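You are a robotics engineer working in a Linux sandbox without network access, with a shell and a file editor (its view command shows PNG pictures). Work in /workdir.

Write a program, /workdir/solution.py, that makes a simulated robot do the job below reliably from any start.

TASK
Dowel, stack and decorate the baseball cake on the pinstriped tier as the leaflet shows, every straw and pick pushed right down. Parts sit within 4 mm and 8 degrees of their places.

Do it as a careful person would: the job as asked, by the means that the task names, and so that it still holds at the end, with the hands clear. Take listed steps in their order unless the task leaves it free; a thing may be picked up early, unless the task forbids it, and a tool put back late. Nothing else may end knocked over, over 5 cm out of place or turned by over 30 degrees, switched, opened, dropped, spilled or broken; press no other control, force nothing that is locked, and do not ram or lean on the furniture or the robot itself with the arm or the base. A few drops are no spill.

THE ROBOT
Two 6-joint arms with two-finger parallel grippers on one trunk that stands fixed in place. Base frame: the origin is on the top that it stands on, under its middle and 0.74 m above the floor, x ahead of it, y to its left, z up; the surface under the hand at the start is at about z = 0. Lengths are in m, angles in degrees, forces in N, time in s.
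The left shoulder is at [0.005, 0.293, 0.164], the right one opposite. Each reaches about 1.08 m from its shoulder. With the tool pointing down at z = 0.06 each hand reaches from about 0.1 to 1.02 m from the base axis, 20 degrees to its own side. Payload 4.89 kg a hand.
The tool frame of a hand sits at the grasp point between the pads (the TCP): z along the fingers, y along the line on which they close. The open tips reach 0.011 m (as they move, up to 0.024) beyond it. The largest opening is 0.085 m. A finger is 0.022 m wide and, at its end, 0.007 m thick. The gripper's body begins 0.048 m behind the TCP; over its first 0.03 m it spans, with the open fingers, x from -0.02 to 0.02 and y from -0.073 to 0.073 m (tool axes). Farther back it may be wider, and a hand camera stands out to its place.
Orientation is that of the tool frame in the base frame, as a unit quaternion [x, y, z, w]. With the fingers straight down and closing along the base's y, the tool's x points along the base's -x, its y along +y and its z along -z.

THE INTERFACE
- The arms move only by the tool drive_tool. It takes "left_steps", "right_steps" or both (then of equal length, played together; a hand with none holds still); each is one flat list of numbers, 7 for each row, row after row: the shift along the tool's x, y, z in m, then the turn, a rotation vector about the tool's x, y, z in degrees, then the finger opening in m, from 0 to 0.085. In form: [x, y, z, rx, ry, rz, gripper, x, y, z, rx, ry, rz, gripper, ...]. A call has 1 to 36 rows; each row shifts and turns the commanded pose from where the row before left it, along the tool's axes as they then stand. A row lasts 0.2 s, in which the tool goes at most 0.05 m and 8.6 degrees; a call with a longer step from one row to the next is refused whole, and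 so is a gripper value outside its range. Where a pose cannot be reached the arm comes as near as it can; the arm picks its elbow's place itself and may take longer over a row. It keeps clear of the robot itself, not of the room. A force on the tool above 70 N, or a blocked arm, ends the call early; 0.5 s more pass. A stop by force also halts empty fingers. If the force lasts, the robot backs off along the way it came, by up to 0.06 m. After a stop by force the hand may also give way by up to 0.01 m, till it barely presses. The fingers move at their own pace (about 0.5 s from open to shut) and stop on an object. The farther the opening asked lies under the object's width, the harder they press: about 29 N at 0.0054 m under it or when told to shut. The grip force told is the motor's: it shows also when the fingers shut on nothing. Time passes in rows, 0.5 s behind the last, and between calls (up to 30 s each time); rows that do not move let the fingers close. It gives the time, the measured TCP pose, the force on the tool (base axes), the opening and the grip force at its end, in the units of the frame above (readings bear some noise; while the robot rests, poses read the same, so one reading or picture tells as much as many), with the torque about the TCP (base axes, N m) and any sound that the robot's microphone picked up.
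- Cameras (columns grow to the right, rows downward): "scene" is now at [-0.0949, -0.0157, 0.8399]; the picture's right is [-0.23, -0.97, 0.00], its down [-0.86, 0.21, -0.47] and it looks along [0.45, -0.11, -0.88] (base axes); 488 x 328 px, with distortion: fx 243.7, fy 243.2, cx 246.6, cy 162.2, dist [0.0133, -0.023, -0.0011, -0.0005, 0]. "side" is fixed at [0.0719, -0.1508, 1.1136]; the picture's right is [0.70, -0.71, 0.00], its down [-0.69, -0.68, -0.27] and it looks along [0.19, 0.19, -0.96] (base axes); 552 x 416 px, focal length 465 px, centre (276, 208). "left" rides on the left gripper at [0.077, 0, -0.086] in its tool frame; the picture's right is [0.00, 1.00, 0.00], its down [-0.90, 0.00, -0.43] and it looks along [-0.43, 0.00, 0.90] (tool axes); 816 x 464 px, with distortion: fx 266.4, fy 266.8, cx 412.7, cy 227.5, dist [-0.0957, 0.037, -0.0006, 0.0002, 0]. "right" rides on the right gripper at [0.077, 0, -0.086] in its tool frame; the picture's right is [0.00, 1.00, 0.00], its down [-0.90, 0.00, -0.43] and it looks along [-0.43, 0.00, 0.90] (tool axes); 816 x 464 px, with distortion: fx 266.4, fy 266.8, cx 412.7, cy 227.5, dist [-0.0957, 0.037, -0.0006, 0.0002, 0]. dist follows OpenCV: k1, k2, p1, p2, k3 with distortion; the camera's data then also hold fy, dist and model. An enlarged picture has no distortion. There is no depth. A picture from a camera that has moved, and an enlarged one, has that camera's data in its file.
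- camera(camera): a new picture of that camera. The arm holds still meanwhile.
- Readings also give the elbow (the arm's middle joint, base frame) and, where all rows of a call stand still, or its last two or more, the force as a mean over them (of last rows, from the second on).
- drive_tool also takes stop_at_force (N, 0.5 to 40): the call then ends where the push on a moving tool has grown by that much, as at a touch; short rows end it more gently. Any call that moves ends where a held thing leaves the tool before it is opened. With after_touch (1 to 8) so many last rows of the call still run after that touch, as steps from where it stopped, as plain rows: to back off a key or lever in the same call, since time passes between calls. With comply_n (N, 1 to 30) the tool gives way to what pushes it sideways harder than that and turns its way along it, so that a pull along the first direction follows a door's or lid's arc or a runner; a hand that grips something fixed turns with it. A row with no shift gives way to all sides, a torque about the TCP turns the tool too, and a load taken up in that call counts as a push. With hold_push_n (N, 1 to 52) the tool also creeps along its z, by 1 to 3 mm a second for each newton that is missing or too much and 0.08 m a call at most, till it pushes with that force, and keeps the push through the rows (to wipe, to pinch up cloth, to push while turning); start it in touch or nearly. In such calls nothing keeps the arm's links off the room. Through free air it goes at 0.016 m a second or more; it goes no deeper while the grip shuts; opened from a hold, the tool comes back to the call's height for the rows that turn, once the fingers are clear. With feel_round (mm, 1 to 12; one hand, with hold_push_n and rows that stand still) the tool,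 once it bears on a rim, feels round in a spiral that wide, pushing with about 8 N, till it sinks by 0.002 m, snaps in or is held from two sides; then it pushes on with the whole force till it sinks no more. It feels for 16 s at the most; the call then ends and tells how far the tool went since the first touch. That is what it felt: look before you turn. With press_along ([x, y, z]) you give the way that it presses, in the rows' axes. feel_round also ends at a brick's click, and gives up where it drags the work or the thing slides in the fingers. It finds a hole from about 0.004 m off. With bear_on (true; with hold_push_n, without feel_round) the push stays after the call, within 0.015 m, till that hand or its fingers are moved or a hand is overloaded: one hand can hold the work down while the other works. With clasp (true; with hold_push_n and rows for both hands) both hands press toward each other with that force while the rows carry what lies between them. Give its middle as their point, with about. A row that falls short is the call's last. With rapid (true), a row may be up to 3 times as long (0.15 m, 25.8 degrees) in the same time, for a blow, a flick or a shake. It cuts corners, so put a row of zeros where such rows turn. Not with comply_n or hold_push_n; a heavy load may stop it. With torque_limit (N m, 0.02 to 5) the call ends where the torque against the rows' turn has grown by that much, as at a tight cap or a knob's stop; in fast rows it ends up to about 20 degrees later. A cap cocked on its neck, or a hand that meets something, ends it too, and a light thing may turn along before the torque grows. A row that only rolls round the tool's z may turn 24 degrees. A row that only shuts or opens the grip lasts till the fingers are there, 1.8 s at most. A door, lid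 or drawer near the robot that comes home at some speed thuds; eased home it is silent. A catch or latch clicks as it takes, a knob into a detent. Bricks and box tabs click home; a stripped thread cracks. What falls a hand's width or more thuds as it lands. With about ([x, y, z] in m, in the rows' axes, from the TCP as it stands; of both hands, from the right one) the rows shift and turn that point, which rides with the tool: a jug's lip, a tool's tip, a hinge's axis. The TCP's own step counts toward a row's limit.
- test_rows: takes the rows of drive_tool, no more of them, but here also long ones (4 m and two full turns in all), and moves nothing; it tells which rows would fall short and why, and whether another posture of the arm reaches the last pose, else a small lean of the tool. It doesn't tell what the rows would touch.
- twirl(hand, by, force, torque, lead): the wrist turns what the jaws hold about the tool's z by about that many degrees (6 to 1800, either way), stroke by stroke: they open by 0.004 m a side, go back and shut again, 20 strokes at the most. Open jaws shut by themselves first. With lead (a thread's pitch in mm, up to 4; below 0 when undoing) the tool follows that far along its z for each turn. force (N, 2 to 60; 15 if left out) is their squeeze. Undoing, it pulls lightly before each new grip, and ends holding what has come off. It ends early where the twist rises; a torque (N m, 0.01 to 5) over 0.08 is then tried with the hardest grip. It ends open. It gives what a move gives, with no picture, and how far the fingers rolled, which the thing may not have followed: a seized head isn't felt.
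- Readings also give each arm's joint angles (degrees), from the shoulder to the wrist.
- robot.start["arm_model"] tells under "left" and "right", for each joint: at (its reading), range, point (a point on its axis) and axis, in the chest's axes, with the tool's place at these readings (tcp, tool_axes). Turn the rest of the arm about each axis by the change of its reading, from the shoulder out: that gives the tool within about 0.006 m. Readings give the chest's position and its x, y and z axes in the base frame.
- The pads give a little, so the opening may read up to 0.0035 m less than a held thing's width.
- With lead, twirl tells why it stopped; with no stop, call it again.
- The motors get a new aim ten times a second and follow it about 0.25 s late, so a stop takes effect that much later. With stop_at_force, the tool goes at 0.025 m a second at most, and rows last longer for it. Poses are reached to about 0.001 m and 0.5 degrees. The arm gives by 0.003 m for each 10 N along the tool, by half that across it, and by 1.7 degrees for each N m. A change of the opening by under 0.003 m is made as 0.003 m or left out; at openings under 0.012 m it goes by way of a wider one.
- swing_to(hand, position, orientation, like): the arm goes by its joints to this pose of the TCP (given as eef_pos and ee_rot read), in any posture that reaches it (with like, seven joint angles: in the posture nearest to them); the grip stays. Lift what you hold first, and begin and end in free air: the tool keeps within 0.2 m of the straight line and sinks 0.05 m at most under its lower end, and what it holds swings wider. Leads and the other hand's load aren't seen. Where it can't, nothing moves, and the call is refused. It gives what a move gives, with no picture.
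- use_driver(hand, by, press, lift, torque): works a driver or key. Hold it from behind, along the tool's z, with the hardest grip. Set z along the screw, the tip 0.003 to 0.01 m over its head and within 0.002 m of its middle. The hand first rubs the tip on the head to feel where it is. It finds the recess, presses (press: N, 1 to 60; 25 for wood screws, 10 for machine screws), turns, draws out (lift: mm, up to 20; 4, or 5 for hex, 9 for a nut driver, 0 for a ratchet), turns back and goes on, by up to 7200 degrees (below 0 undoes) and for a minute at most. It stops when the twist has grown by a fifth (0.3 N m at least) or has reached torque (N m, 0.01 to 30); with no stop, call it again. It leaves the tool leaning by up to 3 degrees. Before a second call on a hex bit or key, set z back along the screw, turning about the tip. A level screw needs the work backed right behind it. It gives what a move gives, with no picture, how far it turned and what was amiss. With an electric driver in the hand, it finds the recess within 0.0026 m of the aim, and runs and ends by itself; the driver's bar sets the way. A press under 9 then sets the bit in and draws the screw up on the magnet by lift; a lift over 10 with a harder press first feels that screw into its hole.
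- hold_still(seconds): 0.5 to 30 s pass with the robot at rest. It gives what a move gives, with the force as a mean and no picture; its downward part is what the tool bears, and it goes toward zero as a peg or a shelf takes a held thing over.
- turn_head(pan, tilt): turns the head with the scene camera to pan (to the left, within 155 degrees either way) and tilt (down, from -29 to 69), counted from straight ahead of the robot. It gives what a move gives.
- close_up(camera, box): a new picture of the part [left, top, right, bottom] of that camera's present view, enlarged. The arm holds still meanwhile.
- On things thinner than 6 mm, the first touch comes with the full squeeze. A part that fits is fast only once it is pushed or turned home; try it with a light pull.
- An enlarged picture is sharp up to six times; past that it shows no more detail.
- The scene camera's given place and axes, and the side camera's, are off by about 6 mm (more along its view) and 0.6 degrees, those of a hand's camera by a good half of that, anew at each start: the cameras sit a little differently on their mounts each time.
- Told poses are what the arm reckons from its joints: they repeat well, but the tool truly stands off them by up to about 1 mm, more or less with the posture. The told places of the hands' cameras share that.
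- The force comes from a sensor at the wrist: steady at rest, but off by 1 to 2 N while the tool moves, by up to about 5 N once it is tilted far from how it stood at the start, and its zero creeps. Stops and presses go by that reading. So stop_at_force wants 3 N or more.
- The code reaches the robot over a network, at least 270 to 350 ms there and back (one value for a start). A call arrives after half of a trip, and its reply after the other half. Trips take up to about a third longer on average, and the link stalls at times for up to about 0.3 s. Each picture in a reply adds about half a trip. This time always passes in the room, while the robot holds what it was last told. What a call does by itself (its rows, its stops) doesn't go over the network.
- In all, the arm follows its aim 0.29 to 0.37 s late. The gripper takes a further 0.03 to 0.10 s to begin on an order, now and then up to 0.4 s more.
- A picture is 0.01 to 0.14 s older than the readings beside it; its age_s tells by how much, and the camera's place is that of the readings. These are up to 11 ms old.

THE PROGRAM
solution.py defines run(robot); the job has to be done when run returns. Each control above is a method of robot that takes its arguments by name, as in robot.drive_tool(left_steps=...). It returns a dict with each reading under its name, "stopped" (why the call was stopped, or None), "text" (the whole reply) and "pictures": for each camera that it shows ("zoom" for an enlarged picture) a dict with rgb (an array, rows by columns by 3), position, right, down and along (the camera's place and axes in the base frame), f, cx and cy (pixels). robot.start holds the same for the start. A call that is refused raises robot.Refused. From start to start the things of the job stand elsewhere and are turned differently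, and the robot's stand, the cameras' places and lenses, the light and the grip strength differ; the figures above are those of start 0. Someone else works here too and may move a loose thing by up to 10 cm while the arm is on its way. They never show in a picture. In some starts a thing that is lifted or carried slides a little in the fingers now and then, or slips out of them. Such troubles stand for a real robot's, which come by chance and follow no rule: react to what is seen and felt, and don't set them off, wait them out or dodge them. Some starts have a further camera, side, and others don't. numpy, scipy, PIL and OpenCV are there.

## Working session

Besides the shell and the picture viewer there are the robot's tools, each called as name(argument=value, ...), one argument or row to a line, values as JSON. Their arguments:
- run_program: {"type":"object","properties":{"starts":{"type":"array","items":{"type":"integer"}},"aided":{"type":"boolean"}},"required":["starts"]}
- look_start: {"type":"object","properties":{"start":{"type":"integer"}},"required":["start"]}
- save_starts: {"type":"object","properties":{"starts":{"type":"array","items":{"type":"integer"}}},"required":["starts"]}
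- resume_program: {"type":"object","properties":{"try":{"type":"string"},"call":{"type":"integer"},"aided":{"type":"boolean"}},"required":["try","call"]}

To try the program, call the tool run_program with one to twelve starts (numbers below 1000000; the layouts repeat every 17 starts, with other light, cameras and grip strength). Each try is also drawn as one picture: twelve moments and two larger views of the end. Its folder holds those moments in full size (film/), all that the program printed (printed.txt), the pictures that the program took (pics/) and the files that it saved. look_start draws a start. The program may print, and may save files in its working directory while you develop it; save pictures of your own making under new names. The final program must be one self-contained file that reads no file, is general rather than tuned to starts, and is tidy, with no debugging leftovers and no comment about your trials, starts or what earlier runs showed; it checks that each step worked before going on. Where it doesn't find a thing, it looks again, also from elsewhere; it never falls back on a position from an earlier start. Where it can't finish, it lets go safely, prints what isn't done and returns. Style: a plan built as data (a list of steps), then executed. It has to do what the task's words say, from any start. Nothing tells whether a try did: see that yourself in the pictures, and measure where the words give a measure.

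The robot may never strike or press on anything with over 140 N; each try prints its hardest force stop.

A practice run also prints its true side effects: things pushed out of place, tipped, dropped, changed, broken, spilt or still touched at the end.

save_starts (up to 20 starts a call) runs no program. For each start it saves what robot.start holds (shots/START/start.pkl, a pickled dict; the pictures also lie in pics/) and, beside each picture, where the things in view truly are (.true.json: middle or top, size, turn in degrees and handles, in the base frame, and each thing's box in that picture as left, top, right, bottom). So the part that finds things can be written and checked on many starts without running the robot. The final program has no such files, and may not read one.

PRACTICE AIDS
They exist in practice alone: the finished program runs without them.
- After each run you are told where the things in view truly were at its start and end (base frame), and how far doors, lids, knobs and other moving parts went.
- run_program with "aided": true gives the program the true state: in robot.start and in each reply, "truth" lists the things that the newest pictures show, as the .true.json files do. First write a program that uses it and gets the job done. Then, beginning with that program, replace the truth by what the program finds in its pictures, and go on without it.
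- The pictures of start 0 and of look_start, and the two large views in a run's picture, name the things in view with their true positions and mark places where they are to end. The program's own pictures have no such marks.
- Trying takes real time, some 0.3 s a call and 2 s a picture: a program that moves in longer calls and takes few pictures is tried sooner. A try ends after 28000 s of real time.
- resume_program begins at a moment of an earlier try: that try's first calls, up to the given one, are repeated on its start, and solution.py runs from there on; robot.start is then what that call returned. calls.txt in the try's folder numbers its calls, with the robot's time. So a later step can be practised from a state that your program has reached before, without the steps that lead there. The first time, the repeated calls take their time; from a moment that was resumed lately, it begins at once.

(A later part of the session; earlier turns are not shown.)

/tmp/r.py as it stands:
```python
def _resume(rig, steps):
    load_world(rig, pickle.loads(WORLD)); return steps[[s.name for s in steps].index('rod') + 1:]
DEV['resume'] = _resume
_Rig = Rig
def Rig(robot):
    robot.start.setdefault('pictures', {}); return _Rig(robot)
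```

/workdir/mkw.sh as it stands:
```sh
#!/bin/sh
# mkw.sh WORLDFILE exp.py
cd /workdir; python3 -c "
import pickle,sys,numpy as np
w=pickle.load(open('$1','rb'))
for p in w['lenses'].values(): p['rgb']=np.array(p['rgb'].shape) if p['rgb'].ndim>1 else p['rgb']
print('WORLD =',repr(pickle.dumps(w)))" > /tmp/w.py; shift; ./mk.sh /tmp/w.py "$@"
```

run_program(
  starts=[38,46,40,42,52,36,37,56,41,43,44,45],
  aided=true,
)

```text
start 38: the program ran to its end; ended at 1037 s after 391 calls; force stops 0; side effects: pennant red broken; pennant yellow broken; picture: runs/038_start38/film.png
truly, at the start (base frame, m): pinstriped tier middle [0.315, -0.429, 0.054], turned -94.0 degrees; grass tier middle [0.431, -0.18, 0.031], turned -86.0 degrees; baseball tier middle [0.369, -0.666, 0.039], turned -27.0 degrees; long dowel straw middle [0.26, -0.231, 0.067], turned 90.0 degrees; long dowel straw middle [0.306, -0.139, 0.067], turned 90.0 degrees; long dowel straw middle [0.306, -0.185, 0.067], turned 90.0 degrees; long dowel straw middle [0.306, -0.231, 0.067], turned 90.0 degrees; short dowel straw middle [0.26, -0.093, 0.049], turned 90.0 degrees; short dowel straw middle [0.26, -0.139, 0.049], turned 90.0 degrees; short dowel straw middle [0.26, -0.185, 0.049], turned 90.0 degrees; centre rod middle [0.306, -0.093, 0.099], turned 90.0 degrees; bat candle middle [0.231, -0.702, 0.063], turned 86.0 degrees; pennant middle [0.237, -0.628, 0.072], turned 86.0 degrees; pennant middle [0.222, -0.822, 0.072], turned -94.0 degrees; star topper middle [0.227, -0.748, 0.061], turned -94.0 degrees; roller leaflet middle [0.632, 0.185, 0.133], turned -90.0 degrees
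truly, at the end (base frame, m): pinstriped tier middle [0.39, -0.476, 0.054], turned -95.0 degrees; grass tier middle [0.392, -0.476, 0.138], turned -93.0 degrees; baseball tier middle [0.391, -0.476, 0.208], turned -96.0 degrees; long dowel straw middle [0.418, -0.509, 0.059], turned 32.0 degrees; long dowel straw middle [0.362, -0.444, 0.059], turned 28.0 degrees; long dowel straw middle [0.358, -0.505, 0.059], turned 34.0 degrees; long dowel straw middle [0.423, -0.449, 0.059], turned 43.0 degrees; short dowel straw middle [0.423, -0.478, 0.14], turned 80.0 degrees; short dowel straw middle [0.378, -0.449, 0.14], turned 54.0 degrees; short dowel straw middle [0.375, -0.502, 0.14], turned 27.0 degrees; centre rod middle [0.391, -0.476, 0.106], turned 22.0 degrees; bat candle middle [0.305, -0.47, 0.128], turned -154.0 degrees; bat candle middle [0.314, -0.516, 0.128], turned 95.0 degrees; bat candle middle [0.347, -0.55, 0.128], turned -144.0 degrees; bat candle middle [0.359, -0.396, 0.128], turned 36.0 degrees; bat candle middle [0.321, -0.425, 0.128], turned 126.0 degrees
yellow pennant: the yellow pennant is not seen to be home
the base cannot be made out
yellow pennant: the yellow pennant is not seen to be home
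the base cannot be made out
yellow pennant: the yellow pennant is not seen to be home
the base cannot be made out
yellow pennant: the yellow pennant is not seen to be home
not done: yellow pennant, star

start 46: the program ran to its end; ended at 194 s after 69 calls; force stops 0; side effects: none; picture: runs/038_start46/film.png
truly, at the start (base frame, m): pinstriped tier middle [0.315, -0.431, 0.054], turned -94.0 degrees; grass tier middle [0.382, -0.194, 0.031], turned -95.0 degrees; baseball tier middle [0.424, -0.78, 0.039], turned 90.0 degrees; long dowel straw middle [0.163, -0.24, 0.067], turned 96.0 degrees; long dowel straw middle [0.199, -0.144, 0.067], turned 96.0 degrees; long dowel straw middle [0.203, -0.189, 0.067], turned 96.0 degrees; long dowel straw middle [0.208, -0.235, 0.067], turned 96.0 degrees; short dowel straw middle [0.148, -0.103, 0.049], turned 96.0 degrees; short dowel straw middle [0.153, -0.148, 0.049], turned 96.0 degrees; short dowel straw middle [0.158, -0.194, 0.049], turned 96.0 degrees; centre rod middle [0.194, -0.098, 0.099], turned 96.0 degrees; bat candle middle [0.113, -0.61, 0.063], turned 93.0 degrees; bat candle middle [0.116, -0.656, 0.063], turned 93.0 degrees; bat candle middle [0.119, -0.702, 0.063], turned 93.0 degrees; bat candle middle [0.122, -0.748, 0.063], turned 93.0 degrees; bat candle middle [0.162, -0.653, 0.063], turned 93.0 degrees
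truly, at the end (base frame, m): pinstriped tier middle [0.315, -0.431, 0.054], turned -94.0 degrees; grass tier middle [0.382, -0.194, 0.031], turned -95.0 degrees; baseball tier middle [0.424, -0.78, 0.039], turned 90.0 degrees; long dowel straw middle [0.163, -0.24, 0.067], turned 96.0 degrees; long dowel straw middle [0.199, -0.144, 0.067], turned 96.0 degrees; long dowel straw middle [0.203, -0.189, 0.067], turned 96.0 degrees; long dowel straw middle [0.208, -0.235, 0.067], turned 96.0 degrees; short dowel straw middle [0.148, -0.103, 0.049], turned 96.0 degrees; short dowel straw middle [0.153, -0.148, 0.049], turned 96.0 degrees; short dowel straw middle [0.158, -0.194, 0.049], turned 96.0 degrees; centre rod middle [0.194, -0.098, 0.099], turned 96.0 degrees; bat candle middle [0.113, -0.61, 0.063], turned 93.0 degrees; bat candle middle [0.116, -0.656, 0.063], turned 93.0 degrees; bat candle middle [0.119, -0.702, 0.063], turned 93.0 degrees; bat candle middle [0.122, -0.748, 0.063], turned 93.0 degrees; bat candle middle [0.162, -0.653, 0.063], turned 93.0 degrees
measuring the parts: no camera can get there
measuring the parts: not found: ball
measuring the parts: no camera can get there
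measuring the parts: not found: ball
not done: measuring the parts, long straw 1, long straw 2, long straw 3, long straw 4, rod, grass tier, short straw 1, short straw 2, short straw 3, ball, candle 1, candle 2, candle 3, candle 4, candle 5, red pennant, yellow pennant, star

start 40: the program ran to its end; ended at 974 s after 367 calls; force stops 0; side effects: pennant red broken; pennant yellow broken; picture: runs/038_start40/film.png
truly, at the start (base frame, m): pinstriped tier middle [0.354, -0.025, 0.054], turned 89.0 degrees; grass tier middle [0.418, 0.244, 0.031], turned -73.0 degrees; baseball tier middle [0.49, -0.252, 0.039], turned 164.0 degrees; long dowel straw middle [0.206, 0.169, 0.067], turned 78.0 degrees; long dowel straw middle [0.271, 0.249, 0.067], turned 78.0 degrees; long dowel straw middle [0.261, 0.204, 0.067], turned 78.0 degrees; long dowel straw middle [0.251, 0.159, 0.067], turned 78.0 degrees; short dowel straw middle [0.236, 0.304, 0.049], turned 78.0 degrees; short dowel straw middle [0.226, 0.259, 0.049], turned 78.0 degrees; short dowel straw middle [0.216, 0.214, 0.049], turned 78.0 degrees; centre rod middle [0.281, 0.294, 0.099], turned 78.0 degrees; bat candle middle [0.161, -0.271, 0.063], turned 113.0 degrees; bat candle middle [0.179, -0.313, 0.063], turned 113.0 degrees; bat candle middle [0.197, -0.355, 0.063], turned 113.0 degrees; bat candle middle [0.215, -0.397, 0.063], turned 113.0 degrees; bat candle middle [0.221, -0.295, 0.063], turned 113.0 degrees
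truly, at the end (base frame, m): pinstriped tier middle [0.354, -0.025, 0.054], turned 89.0 degrees; grass tier middle [0.355, -0.025, 0.138], turned -32.0 degrees; baseball tier middle [0.354, -0.026, 0.208], turned 89.0 degrees; long dowel straw middle [0.324, 0.006, 0.059], turned 74.0 degrees; long dowel straw middle [0.384, -0.056, 0.059], turned 48.0 degrees; long dowel straw middle [0.385, 0.005, 0.059], turned 54.0 degrees; long dowel straw middle [0.323, -0.055, 0.059], turned 61.0 degrees; short dowel straw middle [0.372, 0.001, 0.14], turned 69.0 degrees; short dowel straw middle [0.325, -0.025, 0.14], turned 41.0 degrees; short dowel straw middle [0.37, -0.052, 0.14], turned 54.0 degrees; centre rod middle [0.354, -0.025, 0.106], turned 40.0 degrees; bat candle middle [0.393, 0.052, 0.128], turned 143.0 degrees; bat candle middle [0.426, -0.071, 0.128], turned 174.0 degrees; bat candle middle [0.44, -0.026, 0.128], turned 143.0 degrees; bat candle middle [0.427, 0.02, 0.128], turned 143.0 degrees; bat candle middle [0.39, -0.103, 0.128], turned 83.0 degrees
red pennant: the red pennant is not seen to be home
yellow pennant: the yellow pennant has slipped out
yellow pennant: the yellow pennant is not where it was
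yellow pennant: the yellow pennant is not where it was
yellow pennant: the yellow pennant is not where it was
not done: yellow pennant, star

start 42: the program ran to its end; ended at 466 s after 157 calls; force stops 0; side effects: none; picture: runs/038_start42/film.png
truly, at the start (base frame, m): pinstriped tier middle [0.369, -0.425, 0.054], turned -89.0 degrees; grass tier middle [0.428, -0.161, 0.031], turned -80.0 degrees; baseball tier middle [0.439, -0.676, 0.039], turned 46.0 degrees; long dowel straw middle [0.264, -0.253, 0.067], turned 94.0 degrees; long dowel straw middle [0.304, -0.158, 0.067], turned 94.0 degrees; long dowel straw middle [0.307, -0.204, 0.067], turned 94.0 degrees; long dowel straw middle [0.31, -0.25, 0.067], turned 94.0 degrees; short dowel straw middle [0.255, -0.116, 0.049], turned 94.0 degrees; short dowel straw middle [0.258, -0.161, 0.049], turned 94.0 degrees; short dowel straw middle [0.261, -0.207, 0.049], turned 94.0 degrees; centre rod middle [0.3, -0.112, 0.099], turned 94.0 degrees; bat candle middle [0.172, -0.625, 0.063], turned 98.0 degrees; bat candle middle [0.178, -0.671, 0.063], turned 98.0 degrees; bat candle middle [0.184, -0.717, 0.063], turned 98.0 degrees; bat candle middle [0.19, -0.762, 0.063], turned 98.0 degrees; bat candle middle [0.223, -0.665, 0.063], turned 98.0 degrees
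truly, at the end (base frame, m): pinstriped tier middle [0.369, -0.425, 0.054], turned -89.0 degrees; grass tier middle [0.417, -0.225, 0.031], turned -83.0 degrees; baseball tier middle [0.439, -0.676, 0.039], turned 46.0 degrees; long dowel straw middle [0.4, -0.455, 0.059], turned 53.0 degrees; long dowel straw middle [0.338, -0.395, 0.059], turned 52.0 degrees; long dowel straw middle [0.339, -0.456, 0.059], turned 44.0 degrees; long dowel straw middle [0.399, -0.393, 0.059], turned 62.0 degrees; short dowel straw middle [0.255, -0.115, 0.049], turned 94.0 degrees; short dowel straw middle [0.258, -0.161, 0.049], turned 94.0 degrees; short dowel straw middle [0.261, -0.207, 0.049], turned 94.0 degrees; centre rod middle [0.369, -0.425, 0.106], turned 34.0 degrees; bat candle middle [0.172, -0.625, 0.063], turned 98.0 degrees; bat candle middle [0.178, -0.671, 0.063], turned 98.0 degrees; bat candle middle [0.184, -0.717, 0.063], turned 98.0 degrees; bat candle middle [0.19, -0.762, 0.063], turned 98.0 degrees; bat candle middle [0.223, -0.665, 0.063], turned 98.0 degrees
grass tier: the grass tier has slipped out
grass tier: the hands cannot both get at the grass tier
grass tier: stopped in row 10 (right hand): the force on the tool changed by as much as was asked; the commanded pose now lies on the row's line, as far along as the tool got
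grass tier: the hands cannot both get at the grass tier
grass tier: the hands cannot both get at the grass tier
grass tier: the hands cannot both get at the grass tier
grass tier: the hands cannot both get at the grass tier
grass tier: the hands cannot both get at the grass tier
not done: grass tier, short straw 1, short straw 2, short straw 3, ball, candle 1, candle 2, candle 3, candle 4, candle 5, red pennant, yellow pennant, star

start 52: the program ran to its end; ended at 671 s after 244 calls; force stops 0; side effects: none; picture: runs/038_start52/film.png
truly, at the start (base frame, m): pinstriped tier middle [0.329, -0.012, 0.054], turned -91.0 degrees; grass tier middle [0.416, 0.222, 0.031], turned -84.0 degrees; baseball tier middle [0.577, -0.231, 0.039], turned -160.0 degrees; long dowel straw middle [0.234, 0.173, 0.067], turned 93.0 degrees; long dowel straw middle [0.276, 0.267, 0.067], turned 93.0 degrees; long dowel straw middle [0.278, 0.221, 0.067], turned 93.0 degrees; long dowel straw middle [0.28, 0.175, 0.067], turned 93.0 degrees; short dowel straw middle [0.228, 0.311, 0.049], turned 93.0 degrees; short dowel straw middle [0.23, 0.265, 0.049], turned 93.0 degrees; short dowel straw middle [0.232, 0.219, 0.049], turned 93.0 degrees; centre rod middle [0.274, 0.313, 0.099], turned 93.0 degrees; bat candle middle [0.266, -0.213, 0.063], turned 61.0 degrees; bat candle middle [0.244, -0.253, 0.063], turned 61.0 degrees; bat candle middle [0.221, -0.294, 0.063], turned 61.0 degrees; bat candle middle [0.199, -0.334, 0.063], turned 61.0 degrees; bat candle middle [0.284, -0.275, 0.063], turned 61.0 degrees
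truly, at the end (base frame, m): pinstriped tier middle [0.329, -0.012, 0.054], turned -91.0 degrees; grass tier middle [0.329, -0.013, 0.138], turned -93.0 degrees; baseball tier middle [0.673, -0.221, 0.039], turned -157.0 degrees; long dowel straw middle [0.358, -0.043, 0.059], turned 87.0 degrees; long dowel straw middle [0.299, 0.019, 0.059], turned 60.0 degrees; long dowel straw middle [0.298, -0.042, 0.059], turned 57.0 degrees; long dowel straw middle [0.36, 0.018, 0.059], turned 79.0 degrees; short dowel straw middle [0.361, -0.015, 0.14], turned 39.0 degrees; short dowel straw middle [0.315, 0.015, 0.14], turned 97.0 degrees; short dowel straw middle [0.313, -0.039, 0.14], turned 67.0 degrees; centre rod middle [0.329, -0.012, 0.106], turned 38.0 degrees; bat candle middle [0.266, -0.213, 0.063], turned 61.0 degrees; bat candle middle [0.244, -0.253, 0.063], turned 61.0 degrees; bat candle middle [0.221, -0.294, 0.063], turned 61.0 degrees; bat candle middle [0.199, -0.334, 0.063], turned 61.0 degrees; bat candle middle [0.284, -0.275, 0.063], turned 61.0 degrees
ball: the ball is not where it was
ball: no arm can get there
ball: no arm can get there
ball: no arm can get there
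ball: no arm can get there
ball: no arm can get there
ball: no arm can get there
ball: no arm can get there
not done: ball, candle 1, candle 2, candle 3, candle 4, candle 5, red pennant, yellow pennant, star

start 36: the program ran to its end; ended at 611 s after 241 calls; force stops 0; side effects: none; picture: runs/038_start36/film.png
truly, at the start (base frame, m): pinstriped tier middle [0.353, -0.121, 0.054], turned -93.0 degrees; grass tier middle [0.44, 0.161, 0.031], turned -83.0 degrees; baseball tier middle [0.45, -0.379, 0.039], turned 57.0 degrees; long dowel straw middle [0.27, 0.053, 0.067], turned 94.0 degrees; long dowel straw middle [0.31, 0.148, 0.067], turned 94.0 degrees; long dowel straw middle [0.313, 0.102, 0.067], turned 94.0 degrees; long dowel straw middle [0.316, 0.056, 0.067], turned 94.0 degrees; short dowel straw middle [0.261, 0.191, 0.049], turned 94.0 degrees; short dowel straw middle [0.264, 0.145, 0.049], turned 94.0 degrees; short dowel straw middle [0.267, 0.099, 0.049], turned 94.0 degrees; centre rod middle [0.306, 0.194, 0.099], turned 94.0 degrees; bat candle middle [0.209, -0.34, 0.063], turned 106.0 degrees; bat candle middle [0.222, -0.384, 0.063], turned 106.0 degrees; bat candle middle [0.235, -0.429, 0.063], turned 106.0 degrees; bat candle middle [0.247, -0.473, 0.063], turned 106.0 degrees; bat candle middle [0.266, -0.372, 0.063], turned 106.0 degrees
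truly, at the end (base frame, m): pinstriped tier middle [0.434, -0.241, 0.054], turned -93.0 degrees; grass tier middle [0.418, 0.234, 0.064], turned 12.0 degrees; baseball tier middle [0.454, -0.405, 0.039], turned 57.0 degrees; long dowel straw middle [0.462, -0.273, 0.059], turned 82.0 degrees; long dowel straw middle [0.406, -0.209, 0.059], turned 75.0 degrees; long dowel straw middle [0.402, -0.27, 0.059], turned 72.0 degrees; long dowel straw middle [0.466, -0.212, 0.059], turned 81.0 degrees; short dowel straw middle [0.261, 0.192, 0.049], turned 92.0 degrees; short dowel straw middle [0.263, 0.146, 0.049], turned 93.0 degrees; short dowel straw middle [0.265, 0.1, 0.049], turned 93.0 degrees; centre rod middle [0.434, -0.241, 0.106], turned 64.0 degrees; bat candle middle [0.209, -0.34, 0.063], turned 106.0 degrees; bat candle middle [0.222, -0.384, 0.063], turned 106.0 degrees; bat candle middle [0.235, -0.429, 0.063], turned 106.0 degrees; bat candle middle [0.247, -0.473, 0.063], turned 106.0 degrees; bat candle middle [0.266, -0.372, 0.063], turned 106.0 degrees
grass tier: the grass tier has slipped out
grass tier: the grass cannot be found again
grass tier: the grass cannot be found again
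grass tier: the grass cannot be found again
grass tier: the grass cannot be found again
grass tier: the grass cannot be found again
grass tier: the grass cannot be found again
grass tier: the grass cannot be found again
not done: grass tier, short straw 1, short straw 2, short straw 3, ball, candle 1, candle 2, candle 3, candle 4, candle 5, red pennant, yellow pennant, star

start 37: the program ran to its end; ended at 1171 s after 471 calls; force stops 0; side effects: none; picture: runs/038_start37/film.png
truly, at the start (base frame, m): pinstriped tier middle [0.362, -0.035, 0.054], turned -91.0 degrees; grass tier middle [0.345, 0.266, 0.031], turned -91.0 degrees; baseball tier middle [0.373, -0.254, 0.039], turned 93.0 degrees; long dowel straw middle [0.151, 0.171, 0.067], turned 80.0 degrees; long dowel straw middle [0.212, 0.254, 0.067], turned 80.0 degrees; long dowel straw middle [0.204, 0.208, 0.067], turned 80.0 degrees; long dowel straw middle [0.196, 0.163, 0.067], turned 80.0 degrees; short dowel straw middle [0.175, 0.307, 0.049], turned 80.0 degrees; short dowel straw middle [0.167, 0.262, 0.049], turned 80.0 degrees; short dowel straw middle [0.159, 0.216, 0.049], turned 80.0 degrees; centre rod middle [0.22, 0.299, 0.099], turned 80.0 degrees; bat candle middle [0.177, -0.244, 0.063], turned 102.0 degrees; bat candle middle [0.186, -0.289, 0.063], turned 102.0 degrees; bat candle middle [0.196, -0.334, 0.063], turned 102.0 degrees; bat candle middle [0.205, -0.379, 0.063], turned 102.0 degrees; bat candle middle [0.231, -0.28, 0.063], turned 102.0 degrees
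truly, at the end (base frame, m): pinstriped tier middle [0.362, -0.035, 0.054], turned -91.0 degrees; grass tier middle [0.361, -0.035, 0.138], turned -91.0 degrees; baseball tier middle [0.362, -0.035, 0.208], turned -92.0 degrees; long dowel straw middle [0.392, -0.066, 0.059], turned 89.0 degrees; long dowel straw middle [0.332, -0.004, 0.059], turned 56.0 degrees; long dowel straw middle [0.332, -0.065, 0.059], turned 53.0 degrees; long dowel straw middle [0.393, -0.006, 0.059], turned 71.0 degrees; short dowel straw middle [0.393, -0.036, 0.14], turned -59.0 degrees; short dowel straw middle [0.346, -0.008, 0.14], turned 78.0 degrees; short dowel straw middle [0.345, -0.062, 0.14], turned 64.0 degrees; centre rod middle [0.362, -0.035, 0.106], turned 29.0 degrees; bat candle middle [0.177, -0.244, 0.063], turned 102.0 degrees; bat candle middle [0.186, -0.289, 0.063], turned 102.0 degrees; bat candle middle [0.195, -0.334, 0.063], turned 102.0 degrees; bat candle middle [0.096, -0.295, 0.006], turned 64.0 degrees; bat candle middle [0.231, -0.28, 0.063], turned 102.0 degrees
candle 1: the candle does not find its hole
candle 1: the candle does not find its hole
candle 1: the candle is not where it was
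candle 1: the candle is not where it was
not done: candle 1, candle 2, candle 3, candle 4, candle 5, red pennant, yellow pennant, star

start 56: the program ran to its end; ended at 1195 s after 476 calls; force stops 0; side effects: none; picture: runs/038_start56/film.png
truly, at the start (base frame, m): pinstriped tier middle [0.298, -0.067, 0.054], turned -92.0 degrees; grass tier middle [0.399, 0.203, 0.031], turned -90.0 degrees; baseball tier middle [0.404, -0.3, 0.039], turned -174.0 degrees; long dowel straw middle [0.218, 0.12, 0.067], turned 97.0 degrees; long dowel straw middle [0.254, 0.217, 0.067], turned 97.0 degrees; long dowel straw middle [0.259, 0.171, 0.067], turned 97.0 degrees; long dowel straw middle [0.264, 0.125, 0.067], turned 97.0 degrees; short dowel straw middle [0.203, 0.257, 0.049], turned 97.0 degrees; short dowel straw middle [0.208, 0.211, 0.049], turned 97.0 degrees; short dowel straw middle [0.213, 0.166, 0.049], turned 97.0 degrees; centre rod middle [0.248, 0.262, 0.099], turned 97.0 degrees; bat candle middle [0.153, -0.308, 0.063], turned 115.0 degrees; bat candle middle [0.173, -0.349, 0.063], turned 115.0 degrees; bat candle middle [0.193, -0.391, 0.063], turned 115.0 degrees; bat candle middle [0.212, -0.433, 0.063], turned 115.0 degrees; bat candle middle [0.214, -0.33, 0.063], turned 115.0 degrees
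truly, at the end (base frame, m): pinstriped tier middle [0.297, -0.067, 0.054], turned -92.0 degrees; grass tier middle [0.298, -0.067, 0.138], turned -92.0 degrees; baseball tier middle [0.297, -0.065, 0.208], turned -92.0 degrees; long dowel straw middle [0.327, -0.098, 0.059], turned 93.0 degrees; long dowel straw middle [0.268, -0.035, 0.059], turned 57.0 degrees; long dowel straw middle [0.266, -0.096, 0.059], turned 65.0 degrees; long dowel straw middle [0.329, -0.037, 0.059], turned 89.0 degrees; short dowel straw middle [0.329, -0.067, 0.14], turned 57.0 degrees; short dowel straw middle [0.283, -0.039, 0.14], turned 112.0 degrees; short dowel straw middle [0.281, -0.093, 0.14], turned 72.0 degrees; centre rod middle [0.297, -0.067, 0.106], turned 56.0 degrees; bat candle middle [0.226, -0.019, 0.128], turned 176.0 degrees; bat candle middle [0.212, -0.064, 0.128], turned -115.0 degrees; bat candle middle [0.224, -0.109, 0.128], turned -102.0 degrees; bat candle middle [0.258, -0.141, 0.128], turned 7.0 degrees; bat candle middle [0.268, -0.227, 0.006], turned -174.0 degrees
rod: the rod is not where it was
grass tier: stopped in row 15 (right hand): the force on the tool changed by as much as was asked; the commanded pose now lies on the row's line, as far along as the tool got
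candle 5: the candle does not find its hole
candle 5: the candle is not where it was
candle 5: the candle is not where it was
candle 5: the candle is not where it was
not done: candle 5, red pennant, yellow pennant, star

start 41: the program ran to its end; ended at 935 s after 363 calls; force stops 0; side effects: pennant yellow broken; picture: runs/038_start41/film.png
truly, at the start (base frame, m): pinstriped tier middle [0.352, -0.223, 0.054], turned -90.0 degrees; grass tier middle [0.442, 0.009, 0.031], turned -87.0 degrees; baseball tier middle [0.517, -0.555, 0.039], turned -144.0 degrees; long dowel straw middle [0.238, -0.054, 0.067], turned 86.0 degrees; long dowel straw middle [0.291, 0.034, 0.067], turned 86.0 degrees; long dowel straw middle [0.288, -0.011, 0.067], turned 86.0 degrees; long dowel straw middle [0.284, -0.057, 0.067], turned 86.0 degrees; short dowel straw middle [0.249, 0.084, 0.049], turned 86.0 degrees; short dowel straw middle [0.245, 0.038, 0.049], turned 86.0 degrees; short dowel straw middle [0.242, -0.008, 0.049], turned 86.0 degrees; centre rod middle [0.295, 0.08, 0.099], turned 86.0 degrees; bat candle middle [0.331, -0.486, 0.063], turned 95.0 degrees; bat candle middle [0.335, -0.532, 0.063], turned 95.0 degrees; bat candle middle [0.339, -0.578, 0.063], turned 95.0 degrees; bat candle middle [0.343, -0.624, 0.063], turned 95.0 degrees; bat candle middle [0.381, -0.528, 0.063], turned 95.0 degrees
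truly, at the end (base frame, m): pinstriped tier middle [0.352, -0.224, 0.054], turned -90.0 degrees; grass tier middle [0.352, -0.225, 0.138], turned -90.0 degrees; baseball tier middle [0.351, -0.223, 0.208], turned -90.0 degrees; long dowel straw middle [0.381, -0.254, 0.059], turned 42.0 degrees; long dowel straw middle [0.321, -0.193, 0.059], turned 80.0 degrees; long dowel straw middle [0.322, -0.254, 0.059], turned 45.0 degrees; long dowel straw middle [0.383, -0.193, 0.059], turned 66.0 degrees; short dowel straw middle [0.383, -0.226, 0.14], turned 124.0 degrees; short dowel straw middle [0.336, -0.199, 0.14], turned 127.0 degrees; short dowel straw middle [0.336, -0.253, 0.14], turned 79.0 degrees; centre rod middle [0.352, -0.224, 0.106], turned 63.0 degrees; bat candle middle [0.266, -0.222, 0.128], turned 64.0 degrees; bat candle middle [0.278, -0.267, 0.128], turned 95.0 degrees; bat candle middle [0.279, -0.179, 0.128], turned 85.0 degrees; bat candle middle [0.314, -0.147, 0.128], turned -165.0 degrees; bat candle middle [0.313, -0.301, 0.128], turned -95.0 degrees
done

start 43: the program ran to its end; ended at 1275 s after 507 calls; force stops 0; side effects: pennant red broken; pennant yellow broken; picture: runs/038_start43/film.png
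truly, at the start (base frame, m): pinstriped tier middle [0.389, -0.124, 0.054], turned -90.0 degrees; grass tier middle [0.433, 0.146, 0.031], turned -93.0 degrees; baseball tier middle [0.566, -0.334, 0.039], turned -18.0 degrees; long dowel straw middle [0.197, 0.059, 0.067], turned 107.0 degrees; long dowel straw middle [0.214, 0.16, 0.067], turned 107.0 degrees; long dowel straw middle [0.227, 0.116, 0.067], turned 107.0 degrees; long dowel straw middle [0.241, 0.072, 0.067], turned 107.0 degrees; short dowel straw middle [0.157, 0.191, 0.049], turned 107.0 degrees; centre rod middle [0.201, 0.204, 0.099], turned 107.0 degrees; bat candle middle [0.289, -0.353, 0.063], turned 84.0 degrees; bat candle middle [0.284, -0.399, 0.063], turned 84.0 degrees; bat candle middle [0.279, -0.445, 0.063], turned 84.0 degrees; bat candle middle [0.274, -0.49, 0.063], turned 84.0 degrees; bat candle middle [0.33, -0.404, 0.063], turned 84.0 degrees; pennant middle [0.338, -0.33, 0.072], turned 84.0 degrees; pennant middle [0.317, -0.523, 0.072], turned -96.0 degrees
truly, at the end (base frame, m): pinstriped tier middle [0.389, -0.124, 0.054], turned -90.0 degrees; grass tier middle [0.39, -0.124, 0.138], turned -90.0 degrees; baseball tier middle [0.389, -0.126, 0.208], turned -89.0 degrees; long dowel straw middle [0.419, -0.155, 0.059], turned 101.0 degrees; long dowel straw middle [0.358, -0.094, 0.059], turned 97.0 degrees; long dowel straw middle [0.359, -0.155, 0.059], turned 101.0 degrees; long dowel straw middle [0.42, -0.094, 0.059], turned 118.0 degrees; short dowel straw middle [0.421, -0.125, 0.14], turned 146.0 degrees; short dowel straw middle [0.375, -0.097, 0.14], turned 146.0 degrees; short dowel straw middle [0.375, -0.151, 0.14], turned 61.0 degrees; centre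 rod middle [0.389, -0.124, 0.106], turned 88.0 degrees; bat candle middle [0.351, -0.201, 0.128], turned 124.0 degrees; bat candle middle [0.316, -0.169, 0.128], turned 14.0 degrees; bat candle middle [0.303, -0.124, 0.128], turned 124.0 degrees; bat candle middle [0.316, -0.079, 0.128], turned -148.0 degrees; bat candle middle [0.352, -0.046, 0.128], turned 113.0 degrees
rod: the rod is not where it was
yellow pennant: the yellow pennant does not find its hole
yellow pennant: the fingers have missed the yellow pennant
yellow pennant: the fingers have missed the yellow pennant
yellow pennant: the fingers have missed the yellow pennant
not done: yellow pennant, star

start 44: the program ran to its end; ended at 991 s after 394 calls; force stops 0; side effects: none; picture: runs/038_start44/film.png
truly, at the start (base frame, m): pinstriped tier middle [0.333, -0.119, 0.054], turned 95.0 degrees; grass tier middle [0.362, 0.116, 0.031], turned -82.0 degrees; baseball tier middle [0.465, -0.385, 0.039], turned -29.0 degrees; long dowel straw middle [0.175, 0.063, 0.067], turned 104.0 degrees; long dowel straw middle [0.198, 0.163, 0.067], turned 104.0 degrees; long dowel straw middle [0.209, 0.118, 0.067], turned 104.0 degrees; long dowel straw middle [0.22, 0.073, 0.067], turned 104.0 degrees; short dowel straw middle [0.142, 0.197, 0.049], turned 104.0 degrees; short dowel straw middle [0.153, 0.152, 0.049], turned 104.0 degrees; short dowel straw middle [0.164, 0.107, 0.049], turned 104.0 degrees; centre rod middle [0.187, 0.208, 0.099], turned 104.0 degrees; bat candle middle [0.261, -0.388, 0.063], turned 68.0 degrees; bat candle middle [0.244, -0.431, 0.063], turned 68.0 degrees; bat candle middle [0.226, -0.474, 0.063], turned 68.0 degrees; bat candle middle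 [0.209, -0.516, 0.063], turned 68.0 degrees; bat candle middle [0.286, -0.449, 0.063], turned 68.0 degrees
truly, at the end (base frame, m): pinstriped tier middle [0.333, -0.119, 0.053], turned 95.0 degrees; grass tier middle [0.332, -0.119, 0.138], turned -144.0 degrees; baseball tier middle [0.332, -0.12, 0.208], turned 96.0 degrees; long dowel straw middle [0.3, -0.091, 0.059], turned 103.0 degrees; long dowel straw middle [0.367, -0.147, 0.059], turned 82.0 degrees; long dowel straw middle [0.361, -0.086, 0.059], turned 94.0 degrees; long dowel straw middle [0.305, -0.152, 0.059], turned 94.0 degrees; short dowel straw middle [0.35, -0.144, 0.139], turned 123.0 degrees; short dowel straw middle [0.344, -0.09, 0.139], turned 128.0 degrees; short dowel straw middle [0.301, -0.122, 0.139], turned 76.0 degrees; centre rod middle [0.333, -0.119, 0.106], turned 89.0 degrees; bat candle middle [0.261, -0.388, 0.063], turned 68.0 degrees; bat candle middle [0.244, -0.431, 0.063], turned 68.0 degrees; bat candle middle [0.261, -0.455, 0.046], turned 129.0 degrees; bat candle middle [0.209, -0.516, 0.063], turned 68.0 degrees; bat candle middle [0.286, -0.449, 0.063], turned 68.0 degrees
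rod: the rod is not where it was
candle 1: the candle does not find its hole
candle 1: the candle is not where it was
candle 1: the candle is not where it was
candle 1: the candle is not where it was
not done: candle 1, candle 2, candle 3, candle 4, candle 5, red pennant, yellow pennant, star

start 45: the program ran to its end; ended at 1138 s after 440 calls; force stops 0; side effects: none; picture: runs/038_start45/film.png
truly, at the start (base frame, m): pinstriped tier middle [0.307, -0.08, 0.054], turned -93.0 degrees; grass tier middle [0.35, 0.181, 0.031], turned -108.0 degrees; baseball tier middle [0.47, -0.315, 0.039], turned 49.0 degrees; long dowel straw middle [0.142, 0.107, 0.067], turned 85.0 degrees; long dowel straw middle [0.197, 0.194, 0.067], turned 85.0 degrees; long dowel straw middle [0.192, 0.148, 0.067], turned 85.0 degrees; long dowel straw middle [0.188, 0.102, 0.067], turned 85.0 degrees; short dowel straw middle [0.155, 0.244, 0.049], turned 85.0 degrees; short dowel straw middle [0.151, 0.198, 0.049], turned 85.0 degrees; short dowel straw middle [0.147, 0.152, 0.049], turned 85.0 degrees; centre rod middle [0.201, 0.24, 0.099], turned 85.0 degrees; bat candle middle [0.228, -0.352, 0.063], turned 108.0 degrees; bat candle middle [0.243, -0.396, 0.063], turned 108.0 degrees; bat candle middle [0.257, -0.44, 0.063], turned 108.0 degrees; bat candle middle [0.272, -0.483, 0.063], turned 108.0 degrees; bat candle middle [0.286, -0.381, 0.063], turned 108.0 degrees
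truly, at the end (base frame, m): pinstriped tier middle [0.306, -0.08, 0.054], turned -93.0 degrees; grass tier middle [0.306, -0.08, 0.138], turned -93.0 degrees; baseball tier middle [0.305, -0.081, 0.208], turned -93.0 degrees; long dowel straw middle [0.336, -0.112, 0.059], turned 84.0 degrees; long dowel straw middle [0.278, -0.048, 0.059], turned 61.0 degrees; long dowel straw middle [0.274, -0.109, 0.059], turned 68.0 degrees; long dowel straw middle [0.338, -0.052, 0.059], turned 84.0 degrees; short dowel straw middle [0.338, -0.082, 0.14], turned 55.0 degrees; short dowel straw middle [0.292, -0.052, 0.14], turned 121.0 degrees; short dowel straw middle [0.29, -0.106, 0.14], turned 77.0 degrees; centre rod middle [0.306, -0.08, 0.106], turned 51.0 degrees; bat candle middle [0.221, -0.077, 0.128], turned -111.0 degrees; bat candle middle [0.231, -0.122, 0.128], turned 99.0 degrees; bat candle middle [0.236, -0.031, 0.128], turned 168.0 degrees; bat candle middle [0.282, -0.439, 0.046], turned -2.0 degrees; bat candle middle [0.286, -0.381, 0.063], turned 108.0 degrees
candle 4: the candle does not find its hole
candle 4: the candle is not where it was
candle 4: the candle is not where it was
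candle 4: the candle is not where it was
not done: candle 4, candle 5, red pennant, yellow pennant, star
```

```bash
cd /workdir; ls; wc -l src/*.py; cat mk.sh; cat res.sh; ls runs | tail -20
```

```text
cam.py
dv.py
e1.py
e10.py
e11.py
e12.py
e13.py
e14.py
e15.py
e16.py
e17.py
e18.py
e19.py
e2.py
e20.py
e21.py
e22.py
e23.py
e3.py
e4.py
e5.py
e6.py
e7.py
e8.py
e9.py
lay.py
lib0.py
m1.py
mk.sh
mkw.sh
ortho.py
pics
res.sh
runs
shots
sim.py
solution.py
src
start0
t_6.py
t_b.py
t_b12.py
t_ball.py
t_c.py
t_cal.py
t_cl.py
t_cl2.py
t_cl3.py
t_col.py
t_dent.py
t_fake.py
t_gap.py
t_hg.py
t_kin.py
t_lie.py
t_m.py
t_nb.py
t_p.py
t_plan.py
t_r.py
t_r2.py
t_r3.py
t_rim.py
t_room.py
t_room2.py
t_s.py
t_sil.py
t_sil2.py
t_v.py
t_w.py
t_wall.py
t_x.py
tile.py
v
    26 src/dev.py
   313 src/p1_arm.py
   100 src/p2_kit.py
   366 src/p3_motion.py
   136 src/p4_view.py
   417 src/p5_find.py
   210 src/p6_survey.py
   222 src/p7_sticks.py
   303 src/p8_grass.py
   147 src/p9_ball.py
    77 src/p9m_room.py
    96 src/p9z_plan.py
    16 src/truths.py
  2429 total
#!/bin/sh
cd /workdir; cat src/p[0-9]*.py src/dev.py "$@" > solution.py
#!/bin/sh
# res.sh RUN STEPNAME : build a solution that goes on after that step
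cd /workdir; n=$(echo "$2" | tr ' ' '_'); w=runs/$1/w_$n.world; [ -f $w ] || w=runs/$1/w.world
cat > /tmp/r.py <<F
def _resume(rig, steps):
    load_world(rig, pickle.loads(WORLD)); return steps[[s.name for s in steps].index('$2') + 1:]
DEV['resume'] = _resume
_Rig = Rig
def Rig(robot):
    robot.start.setdefault('pictures', {}); return _Rig(robot)
F
./mkw.sh $w /tmp/r.py; python3 -c "
import pickle,solution; w=pickle.load(open('$w','rb')); t=w.get('time')
if t: print([l for l in open('runs/$1/calls.txt') if float(l.split()[1])<=t+0.05][-1])"
034_start12
034_start4
034_start6
035_start6
036_start12
036_start4
036_start6
037_start4
038_start36
038_start37
038_start38
038_start40
038_start41
038_start42
038_start43
038_start44
038_start45
038_start46
038_start52
038_start56
```

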